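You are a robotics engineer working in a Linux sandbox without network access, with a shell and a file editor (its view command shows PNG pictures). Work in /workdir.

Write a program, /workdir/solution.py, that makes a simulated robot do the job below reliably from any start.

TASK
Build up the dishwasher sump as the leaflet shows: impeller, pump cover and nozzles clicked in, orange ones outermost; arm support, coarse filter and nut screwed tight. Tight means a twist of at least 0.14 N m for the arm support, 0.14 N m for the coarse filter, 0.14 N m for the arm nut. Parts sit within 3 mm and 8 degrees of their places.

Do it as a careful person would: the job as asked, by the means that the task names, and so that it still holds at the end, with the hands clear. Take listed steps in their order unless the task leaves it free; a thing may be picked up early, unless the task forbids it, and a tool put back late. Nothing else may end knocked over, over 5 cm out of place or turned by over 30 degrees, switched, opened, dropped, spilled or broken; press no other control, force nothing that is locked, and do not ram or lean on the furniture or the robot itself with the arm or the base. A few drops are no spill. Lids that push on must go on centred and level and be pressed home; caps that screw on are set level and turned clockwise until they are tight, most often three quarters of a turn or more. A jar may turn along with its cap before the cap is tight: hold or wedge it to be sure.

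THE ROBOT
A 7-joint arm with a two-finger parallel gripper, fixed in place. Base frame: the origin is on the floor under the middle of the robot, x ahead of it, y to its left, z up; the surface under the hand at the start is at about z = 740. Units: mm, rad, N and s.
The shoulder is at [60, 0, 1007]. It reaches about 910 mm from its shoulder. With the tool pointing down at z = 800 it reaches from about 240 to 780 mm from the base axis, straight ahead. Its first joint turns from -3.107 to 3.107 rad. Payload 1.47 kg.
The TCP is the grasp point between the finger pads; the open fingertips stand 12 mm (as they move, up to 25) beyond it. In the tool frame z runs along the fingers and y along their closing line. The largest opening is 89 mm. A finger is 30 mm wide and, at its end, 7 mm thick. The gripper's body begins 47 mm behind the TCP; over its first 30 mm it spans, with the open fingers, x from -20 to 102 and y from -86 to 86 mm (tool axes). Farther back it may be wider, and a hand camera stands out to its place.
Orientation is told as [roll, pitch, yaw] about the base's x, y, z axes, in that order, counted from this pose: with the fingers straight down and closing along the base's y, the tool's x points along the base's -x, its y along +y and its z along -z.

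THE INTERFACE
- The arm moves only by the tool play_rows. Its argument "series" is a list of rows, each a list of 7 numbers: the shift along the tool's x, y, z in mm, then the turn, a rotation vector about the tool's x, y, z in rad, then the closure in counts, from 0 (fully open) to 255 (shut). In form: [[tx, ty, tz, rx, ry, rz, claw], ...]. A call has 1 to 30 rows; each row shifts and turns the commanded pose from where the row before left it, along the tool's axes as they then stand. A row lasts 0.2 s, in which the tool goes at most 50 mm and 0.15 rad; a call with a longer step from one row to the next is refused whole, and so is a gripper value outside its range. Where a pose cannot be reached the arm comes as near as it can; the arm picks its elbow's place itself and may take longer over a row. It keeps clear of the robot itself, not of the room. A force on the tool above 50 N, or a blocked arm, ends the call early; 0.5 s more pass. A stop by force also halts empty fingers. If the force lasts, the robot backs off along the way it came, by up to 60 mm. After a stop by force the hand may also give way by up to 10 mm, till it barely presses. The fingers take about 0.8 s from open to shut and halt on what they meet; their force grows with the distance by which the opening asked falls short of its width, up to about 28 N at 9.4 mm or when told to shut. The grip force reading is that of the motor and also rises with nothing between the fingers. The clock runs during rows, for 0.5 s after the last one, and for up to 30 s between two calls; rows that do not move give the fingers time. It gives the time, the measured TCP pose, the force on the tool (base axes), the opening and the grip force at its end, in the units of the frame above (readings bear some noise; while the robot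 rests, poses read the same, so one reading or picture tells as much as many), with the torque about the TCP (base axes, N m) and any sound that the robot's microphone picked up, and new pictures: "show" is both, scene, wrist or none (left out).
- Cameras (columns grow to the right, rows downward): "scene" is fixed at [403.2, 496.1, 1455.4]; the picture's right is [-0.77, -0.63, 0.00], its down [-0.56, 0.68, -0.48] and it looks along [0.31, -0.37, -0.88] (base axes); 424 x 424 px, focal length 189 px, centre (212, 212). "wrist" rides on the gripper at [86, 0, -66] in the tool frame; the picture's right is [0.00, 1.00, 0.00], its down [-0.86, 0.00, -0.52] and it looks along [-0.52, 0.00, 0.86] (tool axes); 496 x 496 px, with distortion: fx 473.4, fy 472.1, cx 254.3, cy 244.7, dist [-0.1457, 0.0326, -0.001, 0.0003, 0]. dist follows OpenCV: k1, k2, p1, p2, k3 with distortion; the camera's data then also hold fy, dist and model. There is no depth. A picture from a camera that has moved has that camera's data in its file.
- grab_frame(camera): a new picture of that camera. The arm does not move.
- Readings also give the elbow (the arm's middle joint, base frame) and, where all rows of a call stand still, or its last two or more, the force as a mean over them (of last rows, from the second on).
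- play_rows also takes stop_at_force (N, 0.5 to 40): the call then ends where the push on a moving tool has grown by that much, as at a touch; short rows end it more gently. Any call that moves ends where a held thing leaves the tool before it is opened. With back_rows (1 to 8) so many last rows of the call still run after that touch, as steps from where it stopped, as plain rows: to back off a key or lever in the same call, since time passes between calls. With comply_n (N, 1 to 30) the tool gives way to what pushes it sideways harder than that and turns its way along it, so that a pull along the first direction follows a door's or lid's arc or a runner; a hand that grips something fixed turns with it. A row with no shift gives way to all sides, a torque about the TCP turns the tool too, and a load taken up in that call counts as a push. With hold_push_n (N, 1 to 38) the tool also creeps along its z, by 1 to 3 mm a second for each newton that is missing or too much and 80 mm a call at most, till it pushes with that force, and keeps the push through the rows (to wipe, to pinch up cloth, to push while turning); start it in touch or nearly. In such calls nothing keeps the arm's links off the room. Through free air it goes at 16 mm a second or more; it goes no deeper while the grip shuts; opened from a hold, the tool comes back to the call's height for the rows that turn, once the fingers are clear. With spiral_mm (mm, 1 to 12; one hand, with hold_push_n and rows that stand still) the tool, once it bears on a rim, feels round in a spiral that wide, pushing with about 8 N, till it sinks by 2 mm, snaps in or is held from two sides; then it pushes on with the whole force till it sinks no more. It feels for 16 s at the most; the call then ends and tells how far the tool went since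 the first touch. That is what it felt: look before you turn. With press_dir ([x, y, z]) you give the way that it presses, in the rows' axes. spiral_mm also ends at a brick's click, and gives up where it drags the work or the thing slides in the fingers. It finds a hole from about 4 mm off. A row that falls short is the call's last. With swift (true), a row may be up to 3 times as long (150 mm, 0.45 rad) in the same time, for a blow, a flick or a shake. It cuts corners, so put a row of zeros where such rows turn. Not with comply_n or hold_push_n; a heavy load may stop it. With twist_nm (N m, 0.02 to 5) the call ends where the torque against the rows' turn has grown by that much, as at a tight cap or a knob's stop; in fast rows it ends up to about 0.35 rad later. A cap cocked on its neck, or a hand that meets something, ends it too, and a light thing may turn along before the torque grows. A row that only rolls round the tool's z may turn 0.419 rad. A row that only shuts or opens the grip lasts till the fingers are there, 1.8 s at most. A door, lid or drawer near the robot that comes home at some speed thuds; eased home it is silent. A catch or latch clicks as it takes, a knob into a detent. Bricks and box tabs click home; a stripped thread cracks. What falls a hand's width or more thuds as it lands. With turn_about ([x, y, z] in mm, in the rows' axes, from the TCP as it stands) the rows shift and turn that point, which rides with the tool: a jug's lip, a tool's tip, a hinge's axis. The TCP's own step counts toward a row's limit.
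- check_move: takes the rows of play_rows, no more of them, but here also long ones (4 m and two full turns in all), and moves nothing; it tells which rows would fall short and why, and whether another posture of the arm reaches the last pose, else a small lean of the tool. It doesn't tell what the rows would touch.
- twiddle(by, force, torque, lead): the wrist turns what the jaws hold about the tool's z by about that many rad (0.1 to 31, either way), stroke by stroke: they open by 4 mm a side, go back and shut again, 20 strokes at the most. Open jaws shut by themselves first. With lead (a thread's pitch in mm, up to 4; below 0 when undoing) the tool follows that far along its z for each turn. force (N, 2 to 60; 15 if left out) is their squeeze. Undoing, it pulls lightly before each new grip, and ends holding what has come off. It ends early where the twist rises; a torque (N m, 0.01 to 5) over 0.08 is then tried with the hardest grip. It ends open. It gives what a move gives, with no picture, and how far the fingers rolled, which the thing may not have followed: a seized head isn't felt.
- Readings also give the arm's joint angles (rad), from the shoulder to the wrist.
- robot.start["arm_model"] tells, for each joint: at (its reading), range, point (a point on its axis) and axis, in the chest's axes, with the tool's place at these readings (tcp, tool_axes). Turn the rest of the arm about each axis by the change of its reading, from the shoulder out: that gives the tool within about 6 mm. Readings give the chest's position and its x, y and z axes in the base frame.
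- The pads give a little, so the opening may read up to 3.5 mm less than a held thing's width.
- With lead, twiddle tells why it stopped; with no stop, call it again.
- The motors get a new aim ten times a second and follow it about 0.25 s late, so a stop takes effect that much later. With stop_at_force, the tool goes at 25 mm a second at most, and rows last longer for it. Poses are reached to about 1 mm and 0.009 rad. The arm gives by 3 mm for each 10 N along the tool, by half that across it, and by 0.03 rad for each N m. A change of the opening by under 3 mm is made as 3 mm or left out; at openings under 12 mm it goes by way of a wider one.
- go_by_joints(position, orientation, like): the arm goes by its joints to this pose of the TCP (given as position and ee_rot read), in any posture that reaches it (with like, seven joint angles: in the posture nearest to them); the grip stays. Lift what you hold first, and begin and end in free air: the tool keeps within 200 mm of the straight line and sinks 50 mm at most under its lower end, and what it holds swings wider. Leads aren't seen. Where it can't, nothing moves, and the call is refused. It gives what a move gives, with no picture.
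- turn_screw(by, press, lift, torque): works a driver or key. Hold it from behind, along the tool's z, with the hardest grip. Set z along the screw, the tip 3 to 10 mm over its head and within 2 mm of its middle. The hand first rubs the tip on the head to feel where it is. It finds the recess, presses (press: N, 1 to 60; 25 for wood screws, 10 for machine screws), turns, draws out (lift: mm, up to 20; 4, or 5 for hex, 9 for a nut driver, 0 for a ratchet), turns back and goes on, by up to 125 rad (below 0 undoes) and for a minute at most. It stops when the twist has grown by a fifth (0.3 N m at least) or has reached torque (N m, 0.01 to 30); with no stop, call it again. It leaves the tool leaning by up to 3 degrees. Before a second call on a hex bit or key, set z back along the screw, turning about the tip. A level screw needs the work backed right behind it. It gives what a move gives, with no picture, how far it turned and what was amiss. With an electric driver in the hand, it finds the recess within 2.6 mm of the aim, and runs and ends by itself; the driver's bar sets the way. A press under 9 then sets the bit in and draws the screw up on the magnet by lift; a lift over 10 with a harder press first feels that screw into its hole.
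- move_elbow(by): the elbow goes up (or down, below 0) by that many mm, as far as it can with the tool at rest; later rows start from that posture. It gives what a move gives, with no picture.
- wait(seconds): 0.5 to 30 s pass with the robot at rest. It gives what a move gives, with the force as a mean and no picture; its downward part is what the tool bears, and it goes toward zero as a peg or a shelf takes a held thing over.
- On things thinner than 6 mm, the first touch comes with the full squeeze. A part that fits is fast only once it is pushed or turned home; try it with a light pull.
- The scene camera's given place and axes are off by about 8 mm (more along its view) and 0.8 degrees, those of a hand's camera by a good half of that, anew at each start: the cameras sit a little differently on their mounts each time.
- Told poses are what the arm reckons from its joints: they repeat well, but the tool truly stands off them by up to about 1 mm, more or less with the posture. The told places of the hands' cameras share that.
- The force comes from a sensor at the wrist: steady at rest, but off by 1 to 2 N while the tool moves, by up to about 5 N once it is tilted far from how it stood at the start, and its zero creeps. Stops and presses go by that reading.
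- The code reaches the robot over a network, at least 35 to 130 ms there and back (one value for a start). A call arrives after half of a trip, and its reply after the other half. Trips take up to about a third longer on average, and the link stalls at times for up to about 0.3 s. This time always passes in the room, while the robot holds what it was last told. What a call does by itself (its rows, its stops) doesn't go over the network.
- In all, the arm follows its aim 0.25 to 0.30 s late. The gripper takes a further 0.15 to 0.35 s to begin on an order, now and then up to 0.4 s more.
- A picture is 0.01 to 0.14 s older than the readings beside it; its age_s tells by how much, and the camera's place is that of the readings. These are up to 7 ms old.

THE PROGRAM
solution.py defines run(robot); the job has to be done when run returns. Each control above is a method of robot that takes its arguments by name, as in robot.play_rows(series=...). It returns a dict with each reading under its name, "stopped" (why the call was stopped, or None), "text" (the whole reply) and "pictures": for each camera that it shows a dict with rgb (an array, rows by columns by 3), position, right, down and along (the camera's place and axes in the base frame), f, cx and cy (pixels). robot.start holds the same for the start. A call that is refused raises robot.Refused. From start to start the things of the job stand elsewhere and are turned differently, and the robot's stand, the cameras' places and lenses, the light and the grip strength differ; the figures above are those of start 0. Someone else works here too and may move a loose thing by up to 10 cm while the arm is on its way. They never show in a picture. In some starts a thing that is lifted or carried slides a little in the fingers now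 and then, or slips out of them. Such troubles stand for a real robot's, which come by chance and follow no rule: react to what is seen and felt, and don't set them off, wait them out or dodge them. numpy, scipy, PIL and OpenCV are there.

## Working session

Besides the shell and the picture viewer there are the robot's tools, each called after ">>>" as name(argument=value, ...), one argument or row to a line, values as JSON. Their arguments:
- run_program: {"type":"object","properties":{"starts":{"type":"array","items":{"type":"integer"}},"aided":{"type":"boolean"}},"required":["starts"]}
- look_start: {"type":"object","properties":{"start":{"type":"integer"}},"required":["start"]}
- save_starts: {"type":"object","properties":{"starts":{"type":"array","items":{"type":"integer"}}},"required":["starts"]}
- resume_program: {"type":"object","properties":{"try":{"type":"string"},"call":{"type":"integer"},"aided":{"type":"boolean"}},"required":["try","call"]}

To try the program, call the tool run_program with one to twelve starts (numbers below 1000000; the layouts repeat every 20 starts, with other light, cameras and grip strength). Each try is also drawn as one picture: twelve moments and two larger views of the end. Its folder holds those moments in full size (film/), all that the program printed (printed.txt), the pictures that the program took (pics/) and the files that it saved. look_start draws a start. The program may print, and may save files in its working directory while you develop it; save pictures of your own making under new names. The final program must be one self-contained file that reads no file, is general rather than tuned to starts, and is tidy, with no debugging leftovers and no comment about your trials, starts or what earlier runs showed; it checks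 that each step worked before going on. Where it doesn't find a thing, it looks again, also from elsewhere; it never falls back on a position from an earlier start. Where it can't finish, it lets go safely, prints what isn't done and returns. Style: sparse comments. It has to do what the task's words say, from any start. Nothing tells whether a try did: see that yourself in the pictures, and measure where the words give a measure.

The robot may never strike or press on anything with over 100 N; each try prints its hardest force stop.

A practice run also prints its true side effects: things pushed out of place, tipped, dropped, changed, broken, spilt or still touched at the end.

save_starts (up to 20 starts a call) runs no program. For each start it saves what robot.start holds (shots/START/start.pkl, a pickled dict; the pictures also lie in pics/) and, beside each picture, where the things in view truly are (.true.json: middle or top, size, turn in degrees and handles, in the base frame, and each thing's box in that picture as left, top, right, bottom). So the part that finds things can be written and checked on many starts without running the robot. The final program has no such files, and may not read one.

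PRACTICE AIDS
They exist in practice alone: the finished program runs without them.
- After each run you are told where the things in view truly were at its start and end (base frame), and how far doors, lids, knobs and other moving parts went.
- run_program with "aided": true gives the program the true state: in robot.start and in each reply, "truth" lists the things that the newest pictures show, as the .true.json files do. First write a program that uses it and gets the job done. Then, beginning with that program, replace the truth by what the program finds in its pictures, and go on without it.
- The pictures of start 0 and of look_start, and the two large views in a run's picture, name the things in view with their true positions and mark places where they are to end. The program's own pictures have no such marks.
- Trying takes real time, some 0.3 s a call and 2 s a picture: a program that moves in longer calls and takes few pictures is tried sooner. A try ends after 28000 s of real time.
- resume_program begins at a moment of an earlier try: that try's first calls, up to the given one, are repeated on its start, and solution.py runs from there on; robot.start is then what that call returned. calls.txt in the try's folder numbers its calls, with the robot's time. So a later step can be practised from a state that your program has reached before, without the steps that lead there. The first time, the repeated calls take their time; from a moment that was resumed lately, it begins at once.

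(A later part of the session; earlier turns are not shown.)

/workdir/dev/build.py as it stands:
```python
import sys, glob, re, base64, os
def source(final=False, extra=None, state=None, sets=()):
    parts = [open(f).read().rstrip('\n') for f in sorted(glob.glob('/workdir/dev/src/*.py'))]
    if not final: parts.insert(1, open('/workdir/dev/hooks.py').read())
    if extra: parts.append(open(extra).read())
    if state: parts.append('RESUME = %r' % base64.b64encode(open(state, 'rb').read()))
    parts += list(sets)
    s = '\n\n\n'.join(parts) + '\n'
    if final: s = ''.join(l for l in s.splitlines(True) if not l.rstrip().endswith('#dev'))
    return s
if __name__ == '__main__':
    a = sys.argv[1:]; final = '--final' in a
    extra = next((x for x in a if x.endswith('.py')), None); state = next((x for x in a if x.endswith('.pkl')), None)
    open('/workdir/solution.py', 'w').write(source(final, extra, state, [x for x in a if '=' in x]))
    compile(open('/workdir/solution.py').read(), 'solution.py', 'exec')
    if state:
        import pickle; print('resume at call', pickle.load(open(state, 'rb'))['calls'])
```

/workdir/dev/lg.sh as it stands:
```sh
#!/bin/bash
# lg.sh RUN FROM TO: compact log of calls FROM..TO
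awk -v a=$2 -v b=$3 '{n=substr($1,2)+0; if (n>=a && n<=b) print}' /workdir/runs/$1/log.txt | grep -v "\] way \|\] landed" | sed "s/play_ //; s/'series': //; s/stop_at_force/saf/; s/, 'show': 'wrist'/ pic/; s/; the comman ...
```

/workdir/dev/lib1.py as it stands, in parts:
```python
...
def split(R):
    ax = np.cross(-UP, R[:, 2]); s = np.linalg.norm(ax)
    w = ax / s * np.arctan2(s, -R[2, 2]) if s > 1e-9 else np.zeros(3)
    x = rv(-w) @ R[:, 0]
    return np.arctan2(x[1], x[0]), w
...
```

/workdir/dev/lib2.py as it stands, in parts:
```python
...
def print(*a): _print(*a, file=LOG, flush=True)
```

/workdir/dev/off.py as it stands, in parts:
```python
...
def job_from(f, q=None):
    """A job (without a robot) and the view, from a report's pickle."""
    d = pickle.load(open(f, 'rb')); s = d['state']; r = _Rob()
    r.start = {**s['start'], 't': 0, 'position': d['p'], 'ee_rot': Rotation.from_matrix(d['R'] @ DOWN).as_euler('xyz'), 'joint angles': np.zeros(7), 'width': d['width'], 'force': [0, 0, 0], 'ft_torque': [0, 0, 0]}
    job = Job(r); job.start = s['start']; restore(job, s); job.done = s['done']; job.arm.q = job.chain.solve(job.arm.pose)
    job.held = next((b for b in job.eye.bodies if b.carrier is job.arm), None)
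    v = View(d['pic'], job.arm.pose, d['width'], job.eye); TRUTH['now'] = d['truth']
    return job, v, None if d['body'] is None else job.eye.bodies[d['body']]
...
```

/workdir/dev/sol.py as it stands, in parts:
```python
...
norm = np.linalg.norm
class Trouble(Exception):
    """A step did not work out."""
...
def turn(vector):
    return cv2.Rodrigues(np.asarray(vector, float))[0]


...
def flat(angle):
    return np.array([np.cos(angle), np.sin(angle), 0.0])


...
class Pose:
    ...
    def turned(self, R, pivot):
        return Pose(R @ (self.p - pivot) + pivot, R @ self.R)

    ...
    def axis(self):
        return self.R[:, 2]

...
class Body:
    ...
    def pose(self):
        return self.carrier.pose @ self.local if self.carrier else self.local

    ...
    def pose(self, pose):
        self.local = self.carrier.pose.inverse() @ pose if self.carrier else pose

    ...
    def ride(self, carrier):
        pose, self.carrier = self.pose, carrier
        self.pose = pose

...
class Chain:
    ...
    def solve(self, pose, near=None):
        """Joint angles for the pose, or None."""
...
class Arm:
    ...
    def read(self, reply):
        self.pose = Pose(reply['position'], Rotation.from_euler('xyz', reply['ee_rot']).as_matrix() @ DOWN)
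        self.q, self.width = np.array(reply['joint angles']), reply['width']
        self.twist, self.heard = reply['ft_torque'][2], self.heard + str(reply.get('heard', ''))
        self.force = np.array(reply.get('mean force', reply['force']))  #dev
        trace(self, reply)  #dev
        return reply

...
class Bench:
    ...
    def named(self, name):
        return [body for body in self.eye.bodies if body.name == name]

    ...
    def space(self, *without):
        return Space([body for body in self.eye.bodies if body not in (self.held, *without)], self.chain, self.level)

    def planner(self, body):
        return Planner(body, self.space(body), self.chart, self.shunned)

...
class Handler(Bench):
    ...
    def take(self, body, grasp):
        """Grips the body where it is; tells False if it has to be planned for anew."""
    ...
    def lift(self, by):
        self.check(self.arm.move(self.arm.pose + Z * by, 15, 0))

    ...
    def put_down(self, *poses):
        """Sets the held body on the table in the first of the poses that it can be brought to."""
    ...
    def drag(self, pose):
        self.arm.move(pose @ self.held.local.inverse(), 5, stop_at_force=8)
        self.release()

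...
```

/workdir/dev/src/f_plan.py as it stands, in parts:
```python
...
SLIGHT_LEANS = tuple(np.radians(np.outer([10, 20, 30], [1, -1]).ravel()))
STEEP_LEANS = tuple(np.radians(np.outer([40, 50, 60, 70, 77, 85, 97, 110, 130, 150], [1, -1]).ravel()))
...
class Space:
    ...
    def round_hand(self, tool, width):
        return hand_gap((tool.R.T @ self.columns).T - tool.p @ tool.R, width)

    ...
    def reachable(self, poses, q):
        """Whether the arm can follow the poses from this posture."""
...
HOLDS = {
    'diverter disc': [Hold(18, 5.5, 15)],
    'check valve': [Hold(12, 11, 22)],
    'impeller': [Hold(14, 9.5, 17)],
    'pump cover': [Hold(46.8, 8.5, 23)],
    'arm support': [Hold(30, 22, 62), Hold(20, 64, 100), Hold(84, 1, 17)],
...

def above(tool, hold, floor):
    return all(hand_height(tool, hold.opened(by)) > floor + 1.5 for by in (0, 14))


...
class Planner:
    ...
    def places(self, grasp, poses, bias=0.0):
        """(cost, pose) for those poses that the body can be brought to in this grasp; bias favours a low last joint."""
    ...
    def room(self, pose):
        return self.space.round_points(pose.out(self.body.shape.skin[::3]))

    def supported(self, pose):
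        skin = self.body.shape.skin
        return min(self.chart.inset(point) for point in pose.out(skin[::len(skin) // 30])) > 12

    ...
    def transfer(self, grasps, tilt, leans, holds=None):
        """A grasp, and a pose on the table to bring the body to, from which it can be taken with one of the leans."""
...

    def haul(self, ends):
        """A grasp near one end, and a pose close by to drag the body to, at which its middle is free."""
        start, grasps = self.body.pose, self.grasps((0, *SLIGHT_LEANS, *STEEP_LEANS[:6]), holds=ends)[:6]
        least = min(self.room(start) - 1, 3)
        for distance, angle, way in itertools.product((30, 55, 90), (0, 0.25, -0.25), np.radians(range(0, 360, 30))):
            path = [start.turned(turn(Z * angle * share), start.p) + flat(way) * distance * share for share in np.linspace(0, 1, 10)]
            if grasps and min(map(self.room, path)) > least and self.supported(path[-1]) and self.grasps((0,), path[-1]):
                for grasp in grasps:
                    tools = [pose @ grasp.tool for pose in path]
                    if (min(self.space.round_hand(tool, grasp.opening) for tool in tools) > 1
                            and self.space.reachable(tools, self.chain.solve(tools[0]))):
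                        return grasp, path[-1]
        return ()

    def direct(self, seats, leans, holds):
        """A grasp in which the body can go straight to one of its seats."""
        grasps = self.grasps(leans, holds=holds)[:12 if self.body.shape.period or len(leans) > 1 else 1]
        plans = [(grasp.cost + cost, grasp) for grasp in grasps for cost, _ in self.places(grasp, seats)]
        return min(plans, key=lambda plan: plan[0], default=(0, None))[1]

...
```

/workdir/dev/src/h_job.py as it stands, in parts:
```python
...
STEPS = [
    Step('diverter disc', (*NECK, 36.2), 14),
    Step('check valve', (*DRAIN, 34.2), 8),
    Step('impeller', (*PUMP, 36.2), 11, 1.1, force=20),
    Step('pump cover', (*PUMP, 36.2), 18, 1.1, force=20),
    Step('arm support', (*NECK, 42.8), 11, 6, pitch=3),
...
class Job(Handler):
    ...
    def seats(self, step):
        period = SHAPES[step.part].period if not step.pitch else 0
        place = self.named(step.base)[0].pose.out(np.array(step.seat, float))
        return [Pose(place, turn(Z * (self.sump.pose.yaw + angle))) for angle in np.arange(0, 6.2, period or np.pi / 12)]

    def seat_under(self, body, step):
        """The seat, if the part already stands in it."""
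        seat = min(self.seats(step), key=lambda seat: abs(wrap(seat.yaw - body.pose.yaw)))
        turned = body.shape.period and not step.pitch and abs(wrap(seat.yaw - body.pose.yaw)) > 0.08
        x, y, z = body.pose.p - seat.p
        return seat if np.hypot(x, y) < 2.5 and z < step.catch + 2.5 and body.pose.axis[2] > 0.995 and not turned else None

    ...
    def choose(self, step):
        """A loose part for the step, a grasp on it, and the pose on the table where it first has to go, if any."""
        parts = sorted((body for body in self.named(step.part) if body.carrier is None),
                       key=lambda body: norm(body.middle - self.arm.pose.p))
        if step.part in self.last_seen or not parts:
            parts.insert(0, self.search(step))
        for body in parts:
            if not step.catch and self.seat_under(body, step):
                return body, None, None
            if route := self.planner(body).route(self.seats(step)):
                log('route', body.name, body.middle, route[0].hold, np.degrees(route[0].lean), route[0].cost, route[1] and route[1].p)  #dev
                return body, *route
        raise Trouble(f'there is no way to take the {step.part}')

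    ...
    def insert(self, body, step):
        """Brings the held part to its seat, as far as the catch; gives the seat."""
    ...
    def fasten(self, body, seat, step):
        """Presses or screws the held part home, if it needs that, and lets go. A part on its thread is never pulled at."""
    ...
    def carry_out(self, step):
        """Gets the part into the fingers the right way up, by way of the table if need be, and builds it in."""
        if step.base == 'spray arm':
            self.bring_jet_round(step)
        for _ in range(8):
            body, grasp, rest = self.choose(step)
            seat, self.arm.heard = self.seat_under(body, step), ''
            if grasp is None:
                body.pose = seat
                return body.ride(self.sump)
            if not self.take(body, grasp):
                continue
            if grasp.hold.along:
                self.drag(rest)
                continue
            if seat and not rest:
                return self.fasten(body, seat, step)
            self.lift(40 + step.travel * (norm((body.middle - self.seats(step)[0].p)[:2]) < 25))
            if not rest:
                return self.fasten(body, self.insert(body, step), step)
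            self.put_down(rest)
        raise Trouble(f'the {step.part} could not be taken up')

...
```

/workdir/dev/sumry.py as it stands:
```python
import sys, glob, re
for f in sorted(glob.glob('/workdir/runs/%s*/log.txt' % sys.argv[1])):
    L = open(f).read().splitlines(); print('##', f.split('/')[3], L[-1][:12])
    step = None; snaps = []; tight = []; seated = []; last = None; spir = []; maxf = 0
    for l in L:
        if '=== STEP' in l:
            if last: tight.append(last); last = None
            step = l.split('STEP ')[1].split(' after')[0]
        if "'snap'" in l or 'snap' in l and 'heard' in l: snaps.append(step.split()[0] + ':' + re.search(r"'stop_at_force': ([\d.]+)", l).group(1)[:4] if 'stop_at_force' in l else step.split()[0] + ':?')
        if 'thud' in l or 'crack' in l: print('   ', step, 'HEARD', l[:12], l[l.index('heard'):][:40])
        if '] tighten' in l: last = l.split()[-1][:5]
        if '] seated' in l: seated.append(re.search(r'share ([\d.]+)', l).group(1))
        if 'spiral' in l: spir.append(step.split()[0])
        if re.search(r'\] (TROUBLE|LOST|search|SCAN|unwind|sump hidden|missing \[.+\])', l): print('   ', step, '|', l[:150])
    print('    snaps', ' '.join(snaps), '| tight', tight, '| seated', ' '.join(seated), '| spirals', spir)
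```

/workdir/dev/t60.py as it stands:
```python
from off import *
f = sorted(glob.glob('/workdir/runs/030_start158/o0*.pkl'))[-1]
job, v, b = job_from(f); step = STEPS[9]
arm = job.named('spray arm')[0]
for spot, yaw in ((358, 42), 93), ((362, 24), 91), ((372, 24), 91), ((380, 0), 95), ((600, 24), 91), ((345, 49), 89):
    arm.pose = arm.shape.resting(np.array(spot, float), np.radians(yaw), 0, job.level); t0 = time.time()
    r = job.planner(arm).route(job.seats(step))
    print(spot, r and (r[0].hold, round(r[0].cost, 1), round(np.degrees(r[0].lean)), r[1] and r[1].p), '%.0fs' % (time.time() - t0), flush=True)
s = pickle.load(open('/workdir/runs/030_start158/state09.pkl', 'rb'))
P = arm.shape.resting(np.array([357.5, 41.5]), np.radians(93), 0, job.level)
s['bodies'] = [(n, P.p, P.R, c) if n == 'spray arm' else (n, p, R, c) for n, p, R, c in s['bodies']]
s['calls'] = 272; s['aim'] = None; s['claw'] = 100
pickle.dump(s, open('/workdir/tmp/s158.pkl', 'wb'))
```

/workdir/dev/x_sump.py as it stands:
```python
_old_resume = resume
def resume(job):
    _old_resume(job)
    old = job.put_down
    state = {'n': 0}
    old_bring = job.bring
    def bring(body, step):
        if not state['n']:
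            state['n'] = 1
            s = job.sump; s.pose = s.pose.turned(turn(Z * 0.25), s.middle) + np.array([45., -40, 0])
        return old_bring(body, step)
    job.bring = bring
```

```bash
cd /workdir/dev && python3 - <<'E'
p='src/f_plan.py'; s=open(p).read()
a=s.index('    def haul(self, ends):')
s=s[:a]+'''    def direct(self, pose, seats):
        """A grasp in which the body can go straight from this pose to one of its seats."""
        shape, name = self.body.shape, self.body.name
        leans = (0, *SLIGHT_LEANS) if shape.radius > 100 else (0,)
        grasps = self.grasps(leans, pose, firm_holds(name))[:12 if shape.period else 1]
        plans = [(grasp.cost + cost, grasp) for grasp in grasps for cost, _ in self.places(grasp, seats)]
        return min(plans, key=lambda plan: plan[0], default=(0, None))[1]

    def haul(self, seats):
        """A weak grasp, and a pose close by to drag the body to, from which it can go on to its seat."""
        start, holds = self.body.pose, HOLDS[self.body.name][1:]
        grasps = self.grasps((0,), holds=holds) + self.grasps((*SLIGHT_LEANS, *STEEP_LEANS[:6]), holds=holds[1:])
        least = min(self.room(start) - 1, 3)
        for distance, angle, way in itertools.product((30, 50, 75, 110), (0, 0.25, -0.25), np.radians(range(0, 360, 30))):
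            path = [start.turned(turn(Z * angle * share), start.p) + flat(way) * distance * share for share in np.linspace(0, 1, 12)]
            if not (grasps and self.supported(path[-1]) and all(self.room(pose) > least for pose in path)):
                continue
            then = self.direct(path[-1], seats)
            for grasp in grasps if then and then.cost < 4 else []:
                tools = [pose @ grasp.tool for pose in path]
                if (all(self.space.round_hand(tool, grasp.opening) > 1 for tool in tools)
                        and self.space.reachable(tools, self.chain.solve(tools[0]))):
                    return Route(grasp, path[-1], True)
        return None

    def route(self, seats):
        """How to take the body next; None if there is no way."""
        body, tilts = self.body, self.body.shape.tilts
        if body.pose.axis[2] > 0.98:
            if grasp := self.direct(body.pose, seats):
                return Route(grasp)
            on_table = body.pose.p[2] < self.space.level + 3
            if body.name == 'spray arm' and on_table and (route := self.haul(seats)):
                return route
        grasps = self.grasps((0, *SLIGHT_LEANS, *STEEP_LEANS))
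        plan = self.transfer(grasps, 0, (0,), firm_holds(body.name))
        if not plan and len(tilts) > 1:
            plan = self.transfer(grasps, tilts[1], STEEP_LEANS[10:14:2] if body.shape.small else STEEP_LEANS[4:10:2])
        return Route(*plan) if plan else None
'''
s=s.replace('''def above(tool, hold, floor):''','''class Route(NamedTuple):
    """A grasp, and the pose on the table that the body first has to be carried or dragged to, if any."""
    grasp: Grasp
    rest: Pose = None
    dragged: bool = False


def firm_holds(name):
    return HOLDS[name][:2 if name == 'filter screen' else 1]


def above(tool, hold, floor):''')
open(p,'w').write(s)
p='src/h_job.py'; s=open(p).read()
s=s.replace('''        """A loose part for the step, a grasp on it, and the pose on the table where it first has to go, if any."""''','''        """A loose part for the step, and its route; None if it already stands in its seat."""''')
s=s.replace('''                return body, None, None
''','''                return body, None
''')
s=s.replace('''route[1] and route[1].p)  #dev
                return body, *route
''','''route[1] and route[1].p, route[2])  #dev
                return body, route
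''')
a=s.index('            body, grasp, rest = self.choose(step)'); b=s.index("        raise Trouble(f'the {step.part} could not be taken up')")
s=s[:a]+'''            body, route = self.choose(step)
            seat, self.arm.heard = self.seat_under(body, step), ''
            if route is None:
                body.pose = seat
                return body.ride(self.sump)
            if not self.take(body, route.grasp):
                continue
            if route.dragged:
                self.drag(route.rest)
                continue
            if seat and not route.rest:
                return self.fasten(body, seat, step)
            self.lift(40 + step.travel * (norm((body.middle - self.seats(step)[0].p)[:2]) < 25))
            if not route.rest:
                return self.fasten(body, self.insert(body, step), step)
            self.put_down(route.rest)
'''+s[b:]
open(p,'w').write(s)
E
grep -n "len(leans) > 1" src_v5/f_plan.py
cat > t61.py <<'E'
from off import *
for run in ['028_start145', '028_start150', '028_start152', '029_start138', '030_start158', '030_start164', '030_start161', '030_start159']:
    fs = sorted(glob.glob('/workdir/runs/%s/o*_seated_bearingring.jpg' % run))
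    if not fs: print(run, 'none'); continue
    job, v, b = job_from(fs[-1].split('_seated')[0] + '.pkl'); step = STEPS[9]
    arm = job.named('spray arm')[0]; t0 = time.time()
    r = job.planner(arm).route(job.seats(step))
    print(run, arm.middle, r and (r[0].hold[:1], r[0].hold.along, round(r[0].cost, 1), round(np.degrees(r[0].lean)), r[1] and (r[1].p - arm.pose.p, round(r[1].yaw - arm.pose.yaw, 2)), r[2]), '%.0fs' % (time.time() - t0), flush=True)
E
export OMP_NUM_THREADS=1 OPENBLAS_NUM_THREADS=1; python3 t60.py & python3 t61.py; wait
```

```text
259:        grasps = self.grasps(leans, holds=holds)[:12 if self.body.shape.period or len(leans) > 1 else 1]
028_start145 [377.3  109.96 749.93] ((30,), 135, np.float64(2.0), 0, (array([-15.  ,  25.98,   0.  ]), np.float64(0.0)), True) 3s
028_start150 [445.89  33.76 749.11] ((30,), -135, np.float64(3.4), 0, (array([-25.98,  15.  ,   0.  ]), np.float64(0.0)), True) 1s
(358, 42) (Hold(width=30, low=2, high=16, across=1.5707963267948966, along=135), np.float64(2.4), -20, array([314.7 ,  17.  , 739.36])) 5s
028_start152 [485.96   0.08 749.94] ((39,), 0.0, np.float64(5.0), 0, (array([-30.,   0.,   0.]), np.float64(-0.25)), True) 2s
(362, 24) (Hold(width=30, low=2, high=16, across=1.5707963267948966, along=-135), np.float64(5.9), 60, array([307.  , -71.26, 739.36])) 5s
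029_start138 [345.26  49.31 749.9 ] ((39,), 0.0, np.float64(5.2), 0, (array([ 309.49, -323.86,    0.  ]), np.float64(-3.64)), False) 5s
(372, 24) (Hold(width=30, low=2, high=16, across=1.5707963267948966, along=-135), np.float64(8.0), 60, array([307.05, -13.5 , 739.36])) 4s
030_start158 [344.32  48.95 749.36] ((39,), 0.0, np.float64(5.2), 0, (array([-37.5 , -64.95,   0.  ]), np.float64(-0.25)), True) 4s
030_start164 [343.77 271.46 749.78] ((30,), 135, np.float64(2.0), 0, (array([-25.98, -15.  ,   0.  ]), np.float64(0.0)), True) 1s
030_start161 [295.17  -2.02 749.88] ((48,), 0.0, np.float64(3.0), -20, None, False) 0s
030_start159 [348.77  46.94 750.36] ((48,), 0.0, np.float64(1.4), -20, None, False) 0s
(380, 0) (Hold(width=30, low=2, high=16, across=1.5707963267948966, along=-135), np.float64(6.3), 20, array([315.05, -37.5 , 739.36])) 5s
(600, 24) (Hold(width=39, low=16.8, high=20, across=None, along=0.0), np.float64(3.6), 0, array([ 421.39, -343.45,  739.36])) 5s
(345, 49) (Hold(width=39, low=16.8, high=20, across=None, along=0.0), np.float64(5.2), 0, array([307.5 , -15.95, 739.36])) 4s
```

```bash
cd /workdir/dev && python3 - <<'E'
p='src/f_plan.py'; s=open(p).read()
s=s.replace('''        grasps = self.grasps((0,), holds=holds) + self.grasps((*SLIGHT_LEANS, *STEEP_LEANS[:6]), holds=holds[1:])
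        least''','''        grasps = self.grasps((0,), holds=holds[:1]) + self.grasps((0, *SLIGHT_LEANS, *STEEP_LEANS[:6]), holds=holds[1:])
        grasps.sort(key=lambda grasp: grasp.cost)
        least''')
open(p,'w').write(s)
E
python3 build.py x_sump.py ../tmp/s158.pkl PROBE=False STOP_AT=10
```

```text
resume at call 272
```

>>> resume_program(
  try="030_start158",
  call=272,
  aided=true,
)

```text
start 158: the program crashed; ended at 742 s after 37 calls; force stops 0; side effects: none; picture: runs/033_start158/film.png
truly, at the start (base frame, mm): dishwasher sump middle [480.0, 24.0, 776.0], turned 91.0 degrees; diverter disc middle [486.0, -457.0, 748.0], turned 167.0 degrees; filter screen middle [527.0, 368.0, 748.0], turned -87.0 degrees; fine filter middle [626.0, -214.0, 783.0], turned 176.0 degrees; bearing ring middle [386.0, 421.0, 745.0], turned -76.0 degrees; spray arm middle [345.0, 50.0, 750.0], turned 89.0 degrees; pump impeller middle [381.0, -442.0, 749.0], turned -42.0 degrees; pump cover middle [325.0, -192.0, 752.0], turned -156.0 degrees; arm support middle [600.0, -362.0, 765.0], turned 129.0 degrees; coarse filter middle [451.0, -287.0, 774.0], turned -91.0 degrees; orange nozzle middle [324.0, 445.0, 749.0], turned 155.0 degrees; blue nozzle middle [628.0, 150.0, 749.0], turned 133.0 degrees; orange nozzle middle [406.0, 231.0, 749.0], turned 163.0 degrees; nozzle holder middle [348.0, 315.0, 745.0], turned -90.0 degrees
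truly, at the end (base frame, mm): dishwasher sump middle [479.0, 24.0, 776.0], turned 91.0 degrees; filter screen middle [479.0, 24.0, 814.0], turned 91.0 degrees; fine filter middle [481.0, -45.0, 787.0], turned 177.0 degrees; spray arm middle [479.0, 90.0, 866.0], turned -89.0 degrees; arm support middle [478.0, 89.0, 839.0], turned 67.0 degrees; coarse filter middle [481.0, -46.0, 799.0], turned -52.0 degrees; nozzle holder middle [348.0, 315.0, 745.0], turned -90.0 degrees; sump leaflet middle [770.0, 210.0, 873.0], turned -88.0 degrees
Traceback (most recent call last):
  File "solution.py", line 2071, in run
    job.work()
    ~~~~~~~~^^
  File "solution.py", line 2052, in work
    checkpoint(self)  #dev
    ~~~~~~~~~~^^^^^^
  File "solution.py", line 170, in checkpoint
    if job.done >= STOP_AT: raise KeyError('stop')
                            ^^^^^^^^^^^^^^^^^^^^^^
KeyError: 'stop'
```

```bash
cd /workdir; bash dev/lg.sh 033_start158 272 325 | grep -v -E "still|sunk|slid #|load" | cut -c1-230; grep -E "TROUBLE|LOST|route|search|SCAN|find sump" runs/033_start158/log.txt | cut -c1-220
```

```text
[272 655] === STEP 9 spray arm after call 272 cpu 1
[272 655] route spray arm [357.5 41.5 749.36] Hold(width=30, low=2, high=16, across=1.5707963267948966, along=135) -20.0 2.460293386408244 [314.2 16.5 739.36] True
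[273 662] . {1} p [380.5, 80.4, 1036.0] F [ 0. -0.4 -0.3] T [0.06, 0.0, 0.02] w 44.5 
[274 666] . {13 pic} p [349.6, 196.6, 811.9] F [-0.4 -0.4 -0.8] T [0.02, -0.08, 0.04] w 44.5 
[274 666] measure #84 spray arm share 0.79 tool [-0.93 -0.19 0.33] rot [ 0.18 -0. 0.52] ERR [-0.63 -1.49 -0.64] tilt 0.0/0.0 yaw 92.5/93.0
[275 667] . {1} p [351.8, 190.8, 798.6] F [-0.4 -0.6 -0.3] T [0.06, -0.04, 0.03] w 44.5 
[276 669] . {6, 'saf': 9} p [351.2, 180.5, 769.0] F [-0.5 -0.4 -0.6] T [0.02, -0.02, 0.02] w 44.5 
[277 671] . {1} p [351.3, 180.5, 769.1] F [-0.5 -0.5 -0.3] T [0.02, -0.06, 0.02] w 30.4 
[278 674] . {13, 'saf': 8} p [308.2, 156.9, 769.0] F [ 0.6 -0.1 2.1] T [-0.04, -0.01, 0.05] w 30.4 
[279 676] . {1} p [307.4, 156.5, 768.1] F [ 0.2 -0.2 0.8] T [0.05, -0.04, 0.04] w 38.3 
[280 677] . {3} p [306.8, 172.8, 810.6] F [-0.3 -0.3 -0.6] T [0.01, -0.04, 0.03] w 38.3 
[280 677] route spray arm [315.76 16.98 749.26] Hold(width=48, low=2, high=16, across=1.5707963267948966, along=0.0) 29.999999999999996 4.285604736809519 None False
[281 678] . {1} p [306.8, 172.6, 810.5] F [-0.4 -0.5 -0.6] T [0.03, -0.05, 0.03] w 55.6 
[282 684] . {25 pic} p [314.0, 56.4, 837.2] F [-0.5 -0.6 -0.5] T [0.05, -0.05, 0.04] w 55.6 
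[282 684] measure #85 spray arm share 0.81 tool [-0.28 0.54 -0.16] rot [ 0.17 0. -0.29] ERR [-0.8 -0.73 -0.74] tilt 0.0/0.0 yaw 93.4/93.0
[283 685] . {1} p [313.5, 49.1, 824.7] F [-0.9 -0.8 -0.8] T [0.02, -0.09, 0.06] w 55.6 
[284 688] . {9, 'saf': 9} p [315.4, 17.1, 768.4] F [-1.6 -0.6 -0.8] T [-0.02, -0.08, 0.06] w 55.3 
[285 690] . {1} p [315.8, 17.3, 768.5] F [-0.9 -0.5 -0.6] T [-0.01, -0.08, 0.02] w 48.1 
[286 692] . {3} p [316.4, 17.7, 808.1] F [-0.3 -0.5 -1.4] T [0.03, -0.04, 0.02] w 48.1 
[287 695] . {12 pic} p [507.3, 45.9, 950.2] F [ 0.1 -0.5 -1.4] T [-0.02, -0.1, 0.07] w 48.1 
[287 695] base #89 sump share 0.03 tool [ 1.33 -0.98 0.76] rot [ 0.28 -0. -0.5 ] ERR [ 45.67 -41.61 -0.14] tilt 0.0/0.0 yaw 105.7/91.0
[287 695] base #90 sump share 0.06 tool [-5.02 4.09 -2.87] rot [-0.55 0. 0.96] ERR [ 38.86 -35.87 -0.14] tilt 0.0/0.0 yaw 104.1/91.0
[287 695] base #91 sump share 0.09 tool [ 5.96 15.58 3.31] rot [ 3.38 -0.03 -5.94] ERR [ 31.06 -51.04 -0.14] tilt 0.0/0.0 yaw 112.0/91.0
[288 697] . {3} p [507.2, 46.0, 950.3] F [-0.6 -0.4 -1.5] T [0.01, -0.1, 0.07] w 48.1 
[289 698] . {1} p [507.2, 46.0, 950.3] F [-0.6 -0.3 -1.8] T [-0.03, -0.08, 0.06] w 48.1 
[290 703] . {17 pic} p [401.8, -363.0, 801.2] F [-0.4 -0.6 -1.9] T [0.01, -0.06, 0.06] w 48.1 
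[291 704] . {1} p [403.1, -363.9, 780.4] F [-0.4 -0.2 -1.5] T [0.0, -0.05, 0.05] w 48.1 
[292 706] . {8, 'saf': 3} p [404.0, -364.1, 768.5] F [-0.3 -0.7 -1.3] T [0.0, -0.06, 0.06] w 48.1 STOP in row 7: 
[292 706] put down [ 1.78 -0.67 0.26]
[293 707] . {1} p [404.0, -364.2, 768.5] F [-0.4 -0.6 -0.5] T [0.07, -0.02, 0.04] w 58.9 
[294 709] . {6} p [396.2, -325.2, 837.3] F [-0.6 -0.7 -0.7] T [0.03, -0.08, 0.08] w 58.9 
[295 712] . {12 pic} p [470.4, -54.6, 1022.6] F [0. 0.4 0.4] T [0.01, 0.07, 0.01] w 58.9 
[296 713] . {4 pic} p [473.3, 25.7, 1022.7] F [0.4 0.5 0.2] T [0.04, 0.01, 0.03] w 58.9 
[296 713] find sump 2 [0.3, np.float64(0.1868956317531034), np.float64(0.7352106522234855)] [478.42 23.48 775.86] 1.587449143162266
[296 713] TROUBLE the sump is not where it should be
[296 713] route spray arm [ 401.39 -363.45 749.36] Hold(width=48, low=2, high=16, across=1.5707963267948966, along=0.0) 0.0 0.9679554622234829 None False
[297 716] . {1} p [473.2, 25.5, 1022.6] F [ 0.2 -0.3 0.1] T [0.0, 0.01, 0.01] w 61.6 
[298 719] . {13 pic} p [400.8, -363.3, 809.3] F [ 0.1 -0.4 -0.8] T [0.02, 0.03, 0.01] w 61.6 
[298 719] measure #95 spray arm share 0.77 tool [ 1.38 -1.88 -0.01] rot [-0. 0. -0.19] ERR [-0.52 -0.48 -0.64] tilt 0.0/0.0 yaw 100.2/100.0
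[299 720] . {1} p [403.4, -364.6, 794.8] F [ 0.1 -0.2 -0.4] T [0.03, 0.0, 0.01] w 61.6 
[300 722] . {6, 'saf': 9} p [403.4, -364.3, 764.0] F [ 0.4 -0.2 -0.2] T [-0.02, 0.0, 0.01] w 61.6 
[301 724] . {1} p [403.3, -364.0, 763.9] F [ 0.2 -0.2 -0. ] T [0.01, 0.08, 0.02] w 48.1 
[302 726] . {3} p [403.1, -363.9, 803.8] F [-0.3 -0.1 -1.8] T [0.02, -0.03, 0.0] w 48.1 
[303 732] . {29 pic} p [477.6, 88.3, 946.1] F [ 0.2 0.5 -1.5] T [-0.01, 0.06, 0.02] w 48.1 
[303 732] base #99 sump share 0.87 tool [-0.06 0.32 -0. ] rot [0. 0. 0.05] ERR [-0.26 -0.57 -0.14] tilt 0.0/0.0 yaw 90.9/91.0
[304 734] . {2} p [478.7, 89.4, 926.4] F [ 0.3 0. -1.3] T [0.0, 0.04, 0.01] w 48.1 
[305 737] . {16, 'saf': 4} p [478.8, 89.2, 879.9] F [-0.3 -0.1 -0.1] T [0.01, 0.0, 0.01] w 48.1 STOP in row 15: the force on the tool chan 
[305 737] contact [0.39 0.15 0.01]
[306 738] . {3} p [478.8, 89.2, 879.9] F [-0.1 -0.1 -0.2] T [0.01, 0.04, 0.01] w 48.1 
[306 738] in [0.43 0.16 0.01]
[307 740] . {1} p [478.8, 89.2, 880.0] F [ 0.2 -0. -0.2] T [0.02, 0.02, 0.01] w 55.6 
[308 741] . {4} p [478.6, 89.6, 924.8] F [ 0.5 0.1 -0.2] T [-0.02, 0.08, 0.01] w 55.6 
[309 742] . {1 pic} p [478.7, 89.6, 925.0] F [ 0.5 0. -0.3] T [-0.01, 0.06, 0.01] w 55.6 
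[309 742] seated #100 spray arm share 0.68 tool [ 0.21 0.52 -0.23] rot [-0. 0. -0.17] ERR [-0.77 -1.36 -0.41] tilt 0.0/0.0 yaw -88.9/-89.0
[309 742] === STEP 10 blue nozzle after call 309 cpu 12
[272 655] route spray arm [357.5   41.5  749.36] Hold(width=30, low=2, high=16, across=1.5707963267948966, along=135) -20.0 2.460293386408244 [314.2   16.5  739.36] True
[280 677] route spray arm [315.76  16.98 749.26] Hold(width=48, low=2, high=16, across=1.5707963267948966, along=0.0) 29.999999999999996 4.285604736809519 None False
[296 713] find sump 2 [0.3, np.float64(0.1868956317531034), np.float64(0.7352106522234855)] [478.42  23.48 775.86] 1.587449143162266
[296 713] TROUBLE the sump is not where it should be
[296 713] route spray arm [ 401.39 -363.45  749.36] Hold(width=48, low=2, high=16, across=1.5707963267948966, along=0.0) 0.0 0.9679554622234829 None False
```

```bash
cd /workdir/dev && rm -rf src_v6 && cp -r src src_v6 && python3 build.py PROBE=False
```

```text
(no output)
```

>>> run_program(
  starts=[169,174,176,177,178,185,190,192,184,180,182,183],
  aided=true,
)

```text
start 169: the simulator could not run this start; take another

start 174: the simulator could not run this start; take another

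start 176: the simulator could not run this start; take another

start 177: the simulator could not run this start; take another

start 178: the program ran to its end; ended at 1478 s after 562 calls; force stops 0; side effects: none; picture: runs/034_start178/film.png
truly, at the start (base frame, mm): dishwasher sump middle [480.0, 24.0, 776.0], turned 91.0 degrees; diverter disc middle [486.0, -457.0, 748.0], turned 167.0 degrees; filter screen middle [527.0, 368.0, 748.0], turned -87.0 degrees; fine filter middle [626.0, -214.0, 783.0], turned 176.0 degrees; bearing ring middle [386.0, 421.0, 745.0], turned -76.0 degrees; spray arm middle [345.0, 50.0, 750.0], turned 89.0 degrees; pump impeller middle [381.0, -442.0, 749.0], turned -42.0 degrees; pump cover middle [325.0, -192.0, 752.0], turned -156.0 degrees; arm support middle [600.0, -362.0, 765.0], turned 129.0 degrees; coarse filter middle [451.0, -287.0, 774.0], turned -91.0 degrees; arm nut middle [336.0, 530.0, 748.0], turned -50.0 degrees
truly, at the end (base frame, mm): dishwasher sump middle [480.0, 24.0, 776.0], turned 91.0 degrees; filter screen middle [479.0, 24.0, 814.0], turned 91.0 degrees; fine filter middle [482.0, -46.0, 787.0], turned -167.0 degrees; spray arm middle [479.0, 89.0, 866.0], turned 90.0 degrees; thrust washer middle [478.0, 89.0, 880.0], turned 134.0 degrees; coarse filter middle [481.0, -46.0, 799.0], turned 127.0 degrees; blue nozzle middle [479.0, 139.0, 875.0], turned 27.0 degrees; blue nozzle middle [479.0, 184.0, 875.0], turned 61.0 degrees; blue nozzle middle [479.0, 39.0, 875.0], turned -122.0 degrees; blue nozzle middle [478.0, -6.0, 875.0], turned -102.0 degrees; orange nozzle middle [479.0, 229.0, 875.0], turned 180.0 degrees; arm nut middle [478.0, 89.0, 893.0],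 turned 35.0 degrees; sump leaflet middle [770.0, 210.0, 873.0], turned -88.0 degrees; nozzle holder middle [348.0, 315.0, 745.0], turned -90.0 degrees

start 185: the program ran to its end; ended at 1144 s after 450 calls; force stops 0; side effects: none; picture: runs/034_start185/film.png
truly, at the start (base frame, mm): dishwasher sump middle [537.0, 66.0, 776.0], turned -81.0 degrees; check valve middle [613.0, -154.0, 752.0], turned -86.0 degrees; diverter disc middle [429.0, -190.0, 748.0], turned 166.0 degrees; filter screen middle [582.0, 405.0, 748.0], turned -92.0 degrees; fine filter middle [602.0, -334.0, 783.0], turned -74.0 degrees; spray arm middle [377.0, 110.0, 750.0], turned -89.0 degrees; pump impeller middle [516.0, -169.0, 749.0], turned -97.0 degrees; pump cover middle [312.0, -169.0, 752.0], turned 149.0 degrees; arm support middle [699.0, -205.0, 765.0], turned -156.0 degrees; coarse filter middle [442.0, -349.0, 774.0], turned 141.0 degrees
truly, at the end (base frame, mm): dishwasher sump middle [536.0, 67.0, 776.0], turned -81.0 degrees; filter screen middle [537.0, 67.0, 814.0], turned -81.0 degrees; fine filter middle [525.0, 136.0, 787.0], turned -21.0 degrees; spray arm middle [546.0, 2.0, 866.0], turned -82.0 degrees; thrust washer middle [547.0, 2.0, 880.0], turned -176.0 degrees; coarse filter middle [526.0, 136.0, 799.0], turned 152.0 degrees; orange nozzle middle [527.0, 140.0, 875.0], turned -6.0 degrees; blue nozzle middle [533.0, 96.0, 875.0], turned 119.0 degrees; blue nozzle middle [559.0, -92.0, 875.0], turned -143.0 degrees; blue nozzle middle [553.0, -48.0, 875.0], turned 163.0 degrees; blue nozzle middle [539.0, 51.0, 875.0], turned -59.0 degrees; arm nut middle [546.0, 2.0, 893.0], turned -104.0 degrees

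start 190: the simulator could not run this start; take another

start 192: the program ran to its end; ended at 1211 s after 472 calls; force stops 0; side effects: none; picture: runs/034_start192/film.png
truly, at the start (base frame, mm): dishwasher sump middle [616.0, -4.0, 776.0], turned -90.0 degrees; filter screen middle [696.0, 297.0, 748.0], turned 87.0 degrees; fine filter middle [454.0, -507.0, 783.0], turned 171.0 degrees; bearing ring middle [447.0, 417.0, 745.0], turned 20.0 degrees; spray arm middle [485.0, 0.0, 750.0], turned -90.0 degrees; thrust washer middle [425.0, 54.0, 744.0], turned -16.0 degrees; pump impeller middle [633.0, -190.0, 749.0], turned -49.0 degrees; pump cover middle [467.0, -278.0, 752.0], turned -13.0 degrees; arm support middle [629.0, -289.0, 765.0], turned 12.0 degrees; coarse filter middle [807.0, -123.0, 774.0], turned -166.0 degrees; arm nut middle [526.0, 540.0, 748.0], turned -132.0 degrees; nozzle holder middle [498.0, 265.0, 745.0], turned -90.0 degrees
truly, at the end (base frame, mm): dishwasher sump middle [615.0, -5.0, 776.0], turned -91.0 degrees; filter screen middle [615.0, -5.0, 814.0], turned -91.0 degrees; fine filter middle [617.0, 64.0, 787.0], turned -145.0 degrees; spray arm middle [614.0, -70.0, 866.0], turned -90.0 degrees; thrust washer middle [614.0, -70.0, 880.0], turned -20.0 degrees; coarse filter middle [616.0, 65.0, 799.0], turned -37.0 degrees; blue nozzle middle [615.0, -21.0, 875.0], turned -6.0 degrees; blue nozzle middle [614.0, -120.0, 875.0], turned 95.0 degrees; blue nozzle middle [615.0, 25.0, 875.0], turned 111.0 degrees; orange nozzle middle [615.0, 69.0, 875.0], turned 136.0 degrees; arm nut middle [614.0, -70.0, 893.0], turned -58.0 degrees

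start 184: the program ran to its end; ended at 1203 s after 478 calls; force stops 0; side effects: none; picture: runs/034_start184/film.png
truly, at the start (base frame, mm): dishwasher sump middle [513.0, 363.0, 776.0], turned 43.0 degrees; check valve middle [800.0, 155.0, 752.0], turned 18.0 degrees; diverter disc middle [621.0, -53.0, 748.0], turned 151.0 degrees; filter screen middle [302.0, 647.0, 748.0], turned 131.0 degrees; fine filter middle [720.0, 295.0, 783.0], turned -108.0 degrees; bearing ring middle [31.0, 616.0, 745.0], turned -119.0 degrees; spray arm middle [343.0, 272.0, 750.0], turned -45.0 degrees; thrust washer middle [187.0, 567.0, 744.0], turned 67.0 degrees; pump impeller middle [369.0, 157.0, 749.0], turned -143.0 degrees; pump cover middle [485.0, 120.0, 752.0], turned -66.0 degrees; arm support middle [575.0, 165.0, 765.0], turned -132.0 degrees; coarse filter middle [700.0, 98.0, 791.0], turned -38.0 degrees; blue nozzle middle [421.0, 487.0, 749.0], turned 68.0 degrees; blue nozzle middle [463.0, 535.0, 749.0], turned -171.0 degrees; arm nut middle [-34.0, 638.0, 748.0], turned -67.0 degrees; nozzle holder middle [165.0, 468.0, 745.0], turned -45.0 degrees
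truly, at the end (base frame, mm): dishwasher sump middle [513.0, 363.0, 776.0], turned 43.0 degrees; filter screen middle [513.0, 363.0, 814.0], turned 43.0 degrees; fine filter middle [463.0, 315.0, 787.0], turned -96.0 degrees; spray arm middle [561.0, 408.0, 866.0], turned 43.0 degrees; thrust washer middle [561.0, 408.0, 880.0], turned 5.0 degrees; coarse filter middle [462.0, 315.0, 799.0], turned 173.0 degrees; blue nozzle middle [491.0, 344.0, 875.0], turned -142.0 degrees; blue nozzle middle [631.0, 472.0, 875.0], turned -173.0 degrees; blue nozzle middle [525.0, 374.0, 875.0], turned 110.0 degrees; blue nozzle middle [598.0, 442.0, 875.0], turned -38.0 degrees; orange nozzle middle [458.0, 313.0, 875.0], turned -90.0 degrees; arm nut middle [561.0, 408.0, 893.0], turned 1.0 degrees; sump leaflet middle [512.0, 745.0, 873.0], turned -43.0 degrees

start 180: the program did not end by itself; ended at 85 s after 23 calls; force stops 0; side effects: none; picture: runs/034_start180/film.png
truly, at the start (base frame, mm): dishwasher sump middle [550.0, -7.0, 776.0], turned -88.0 degrees; diverter disc middle [748.0, -82.0, 748.0], turned -129.0 degrees; filter screen middle [578.0, 409.0, 748.0], turned 97.0 degrees; fine filter middle [672.0, -260.0, 783.0], turned 63.0 degrees; bearing ring middle [406.0, 478.0, 745.0], turned 11.0 degrees; spray arm middle [385.0, 100.0, 750.0], turned -90.0 degrees; thrust washer middle [329.0, 212.0, 744.0], turned 9.0 degrees; pump cover middle [392.0, -369.0, 752.0], turned -138.0 degrees; arm support middle [507.0, -322.0, 765.0], turned 175.0 degrees; coarse filter middle [386.0, -209.0, 774.0], turned -144.0 degrees; orange nozzle middle [455.0, 603.0, 749.0], turned 170.0 degrees; blue nozzle middle [486.0, 167.0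, 749.0], turned -113.0 degrees; blue nozzle middle [617.0, 189.0, 749.0], turned 56.0 degrees; orange nozzle middle [320.0, 365.0, 749.0], turned 26.0 degrees; arm nut middle [535.0, 612.0, 748.0], turned -34.0 degrees; nozzle holder middle [398.0, 365.0, 745.0], turned -90.0 degrees
truly, at the end (base frame, mm): dishwasher sump middle [550.0, -7.0, 776.0], turned -88.0 degrees; diverter disc middle [748.0, -82.0, 748.0], turned -129.0 degrees; filter screen middle [578.0, 409.0, 748.0], turned 97.0 degrees; fine filter middle [672.0, -260.0, 783.0], turned 63.0 degrees; bearing ring middle [406.0, 478.0, 745.0], turned 11.0 degrees; spray arm middle [385.0, 100.0, 750.0], turned -90.0 degrees; thrust washer middle [329.0, 212.0, 744.0], turned 9.0 degrees; pump cover middle [392.0, -369.0, 752.0], turned -138.0 degrees; arm support middle [507.0, -322.0, 765.0], turned 175.0 degrees; coarse filter middle [386.0, -209.0, 774.0], turned -144.0 degrees; orange nozzle middle [455.0, 603.0, 749.0], turned 170.0 degrees; orange nozzle middle [320.0, 365.0, 749.0], turned 26.0 degrees; arm nut middle [535.0, 612.0, 748.0], turned -34.0 degrees; sump leaflet middle [806.0, 313.0, 873.0], turned -93.0 degrees; nozzle holder middle [398.0, 365.0, 745.0], turned -90.0 degrees

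start 182: the simulator could not run this start; take another

start 183: the program ran to its end; ended at 1164 s after 458 calls; force stops 0; side effects: none; picture: runs/034_start183/film.png
truly, at the start (base frame, mm): dishwasher sump middle [613.0, 159.0, 776.0], turned 92.0 degrees; diverter disc middle [466.0, 20.0, 748.0], turned 176.0 degrees; filter screen middle [585.0, 459.0, 748.0], turned -91.0 degrees; fine filter middle [738.0, -85.0, 783.0], turned 90.0 degrees; bearing ring middle [434.0, 540.0, 745.0], turned -79.0 degrees; spray arm middle [371.0, 161.0, 750.0], turned -90.0 degrees; thrust washer middle [367.0, 537.0, 744.0], turned 173.0 degrees; pump impeller middle [316.0, -79.0, 749.0], turned 133.0 degrees; pump cover middle [758.0, -242.0, 752.0], turned -57.0 degrees; arm support middle [423.0, -115.0, 765.0], turned -131.0 degrees; coarse filter middle [471.0, -350.0, 774.0], turned -160.0 degrees; blue nozzle middle [315.0, 252.0, 749.0], turned 163.0 degrees; blue nozzle middle [459.0, 223.0, 749.0], turned 145.0 degrees; orange nozzle middle [306.0, 80.0, 749.0], turned -10.0 degrees; arm nut middle [373.0, 639.0, 748.0], turned 63.0 degrees
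truly, at the end (base frame, mm): dishwasher sump middle [613.0, 159.0, 776.0], turned 92.0 degrees; filter screen middle [613.0, 160.0, 814.0], turned 92.0 degrees; fine filter middle [616.0, 89.0, 787.0], turned 92.0 degrees; spray arm middle [610.0, 224.0, 866.0], turned 91.0 degrees; thrust washer middle [610.0, 224.0, 880.0], turned 173.0 degrees; coarse filter middle [615.0, 89.0, 799.0], turned 146.0 degrees; orange nozzle middle [612.0, 85.0, 875.0], turned -29.0 degrees; blue nozzle middle [609.0, 319.0, 875.0], turned -46.0 degrees; blue nozzle middle [611.0, 174.0, 875.0], turned 158.0 degrees; blue nozzle middle [610.0, 274.0, 875.0], turned -171.0 degrees; blue nozzle middle [611.0, 129.0, 875.0], turned -163.0 degrees; orange nozzle middle [608.0, 364.0, 875.0], turned 159.0 degrees; arm nut middle [610.0, 224.0, 893.0], turned 165.0 degrees; sump leaflet middle [847.0, 298.0, 873.0], turned -93.0 degrees; nozzle holder middle [398.0, 415.0, 745.0], turned -90.0 degrees
```

```bash
cd /workdir; python3 dev/sumry.py 034 | grep -v unwind | cut -c1-240
```

```text
## 034_start169 [15 39] land
    snaps  | tight [] | seated  | spirals []
## 034_start174 [15 35] land
    snaps  | tight [] | seated  | spirals []
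## 034_start176 [13 30] land
    snaps  | tight [] | seated  | spirals []
## 034_start177 [23 73] cali
    snaps  | tight [] | seated  | spirals []
## 034_start178 [562 1478]  
    6 fine filter | [164 465] TROUBLE a move was stopped in row 4: the held thing left the tool; the commanded pose is now the measured one
    6 fine filter | [165 467] LOST fine filter [ 608.71 -185.24  888.4 ]
    6 fine filter | [168 472] search fine filter 2 [ 584.84 -332.21  779.81]
    14 blue nozzle | [370 968] TROUBLE a move was stopped in row 7: the held thing left the tool; the commanded pose is now the measured one
    14 blue nozzle | [371 970] LOST blue nozzle [501.86 423.08 786.36]
    14 blue nozzle | [374 976] search blue nozzle 2 [494.02 457.47 749.55]
    14 blue nozzle | [408 1068] search blue nozzle 2 [483.59 311.25 749.55]
    14 blue nozzle | [421 1098] TROUBLE the blue nozzle could not be taken up
    snaps 2:20 3:28.0 10:12 11:16.7 12:12 13:12 14:16.7 15:12 | tight ['0.23', '0.22', '0.22'] | seated 0.81 0.63 0.71 0.75 0.56 0.77 0.71 0.66 0.82 0.67 | spirals ['0', '1', '2', '3', '5', '8', '9', '16']
## 034_start180 [23 85]    .
    snaps  | tight [] | seated  | spirals []
## 034_start182 [22 67] cali
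    snaps  | tight [] | seated  | spirals []
## 034_start183 [458 1164]  
    snaps 2:28.0 3:28.0 10:12 11:12 12:12 13:12 14:12 15:12 | tight ['0.229', '0.210', '0.22'] | seated 0.78 0.68 0.73 0.78 0.59 0.70 0.65 0.65 0.76 0.59 | spirals ['1', '2', '3', '5', '16']
## 034_start184 [478 1203]  
    4 arm support | [110 316] TROUBLE a move was stopped in row 3: the held thing left the tool; the commanded pose is now the measured one
    4 arm support | [111 317] LOST arm support [549.58 121.73 836.07]
    4 arm support | [114 323] search arm support 2 [549.99 121.82 796.26]
    5 filter screen | [157 435] sump hidden
    snaps 2:20 3:20 10:16.7 11:12 12:16.7 13:12 14:12 15:12 | tight ['0.23', '0.22', '0.240'] | seated 0.85 0.64 0.71 0.58 0.51 0.77 0.66 0.62 0.82 0.64 | spirals ['3', '5', '5', '8', '16']
## 034_start185 [450 1144]  
    snaps 2:20 3:20 10:12 11:12 12:12 13:12 14:12 15:12 | tight ['0.23', '0.229', '0.229'] | seated 0.80 0.71 0.68 0.79 0.56 0.71 0.68 0.67 0.86 0.68 | spirals ['3', '8']
## 034_start190 [21 68] cali
    snaps  | tight [] | seated  | spirals []
## 034_start192 [472 1211]  
    16 thrust washer | [364 925] search thrust washer 2 [414.57  82.9  743.1 ]
    snaps 2:20 3:? 10:12 11:12 12:12 13:12 14:12 15:12 | tight ['0.229', '0.21', '0.22'] | seated 0.79 0.68 0.71 0.78 0.58 0.77 0.65 0.69 0.78 0.66 | spirals ['2', '3', '8', '8', '9', '16', '17']
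```

```bash
cd /workdir/dev && grep -n "chart" src/*.py hooks.py mock.py x_drop.py | grep -v "^src/e_find" | cut -c1-190
```

```text
src/f_plan.py:161:    def __init__(self, body, space, chart, shunned):
src/f_plan.py:162:        self.body, self.space, self.chart, self.chain, self.shunned = body, space, chart, space.chain, shunned
src/f_plan.py:228:        low, high = self.chart.table.min(0), self.chart.table.max(0)
src/f_plan.py:231:        room = np.minimum(cKDTree(self.space.points[:, :2]).query(grid)[0], [self.chart.inset(spot) - 15 for spot in grid])
src/f_plan.py:245:        return min(self.chart.inset(point) for point in pose.out(skin[::len(skin) // 30])) > 12
src/g_work.py:14:        self.held = self.chart = self.wood = None
src/g_work.py:28:        return Planner(body, self.space(body), self.chart, self.shunned)
src/g_work.py:161:            self.chart = Chart(views, self.wood, self.level)
src/g_work.py:162:            self.chart.find(self.eye, ['sump', 'leaflet'])
src/g_work.py:167:                self.chart = Chart(views, self.wood, self.level)
src/g_work.py:168:                self.chart.find(self.eye, self.missing())
src/g_work.py:175:        found = views and Chart(views, self.wood, self.level, self.chart.table).find(self.eye, [name])
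src/h_job.py:125:            chart = views and Chart(views, self.wood, self.level, self.chart.table)
src/h_job.py:126:            for sump.pose in chart.seeds(sump.shape, (0,), [], 2) if chart else []:
src/h_job.py:128:                    fits.append((chart.weigh(self.eye, sump), sump.pose))
hooks.py:58:    return dict(bodies=[(b.name, b.local.p, b.local.R, 'arm' if b.carrier is job.arm else B.index(b.carrier) if b.carrier else None) for b in B], mount=(job.eye.mount.p, job.eye.
hooks.py:70:    job.chart = Chart.__new__(Chart); job.chart.table = s['table']
mock.py:37:    job.eye.bodies = [Body(n, Pose(p, R)) for n, p, R in L[k]['bodies']]; job.chart = Chart.__new__(Chart); job.chart.table = L[k]['table']; job.eye.calibrated = True
```

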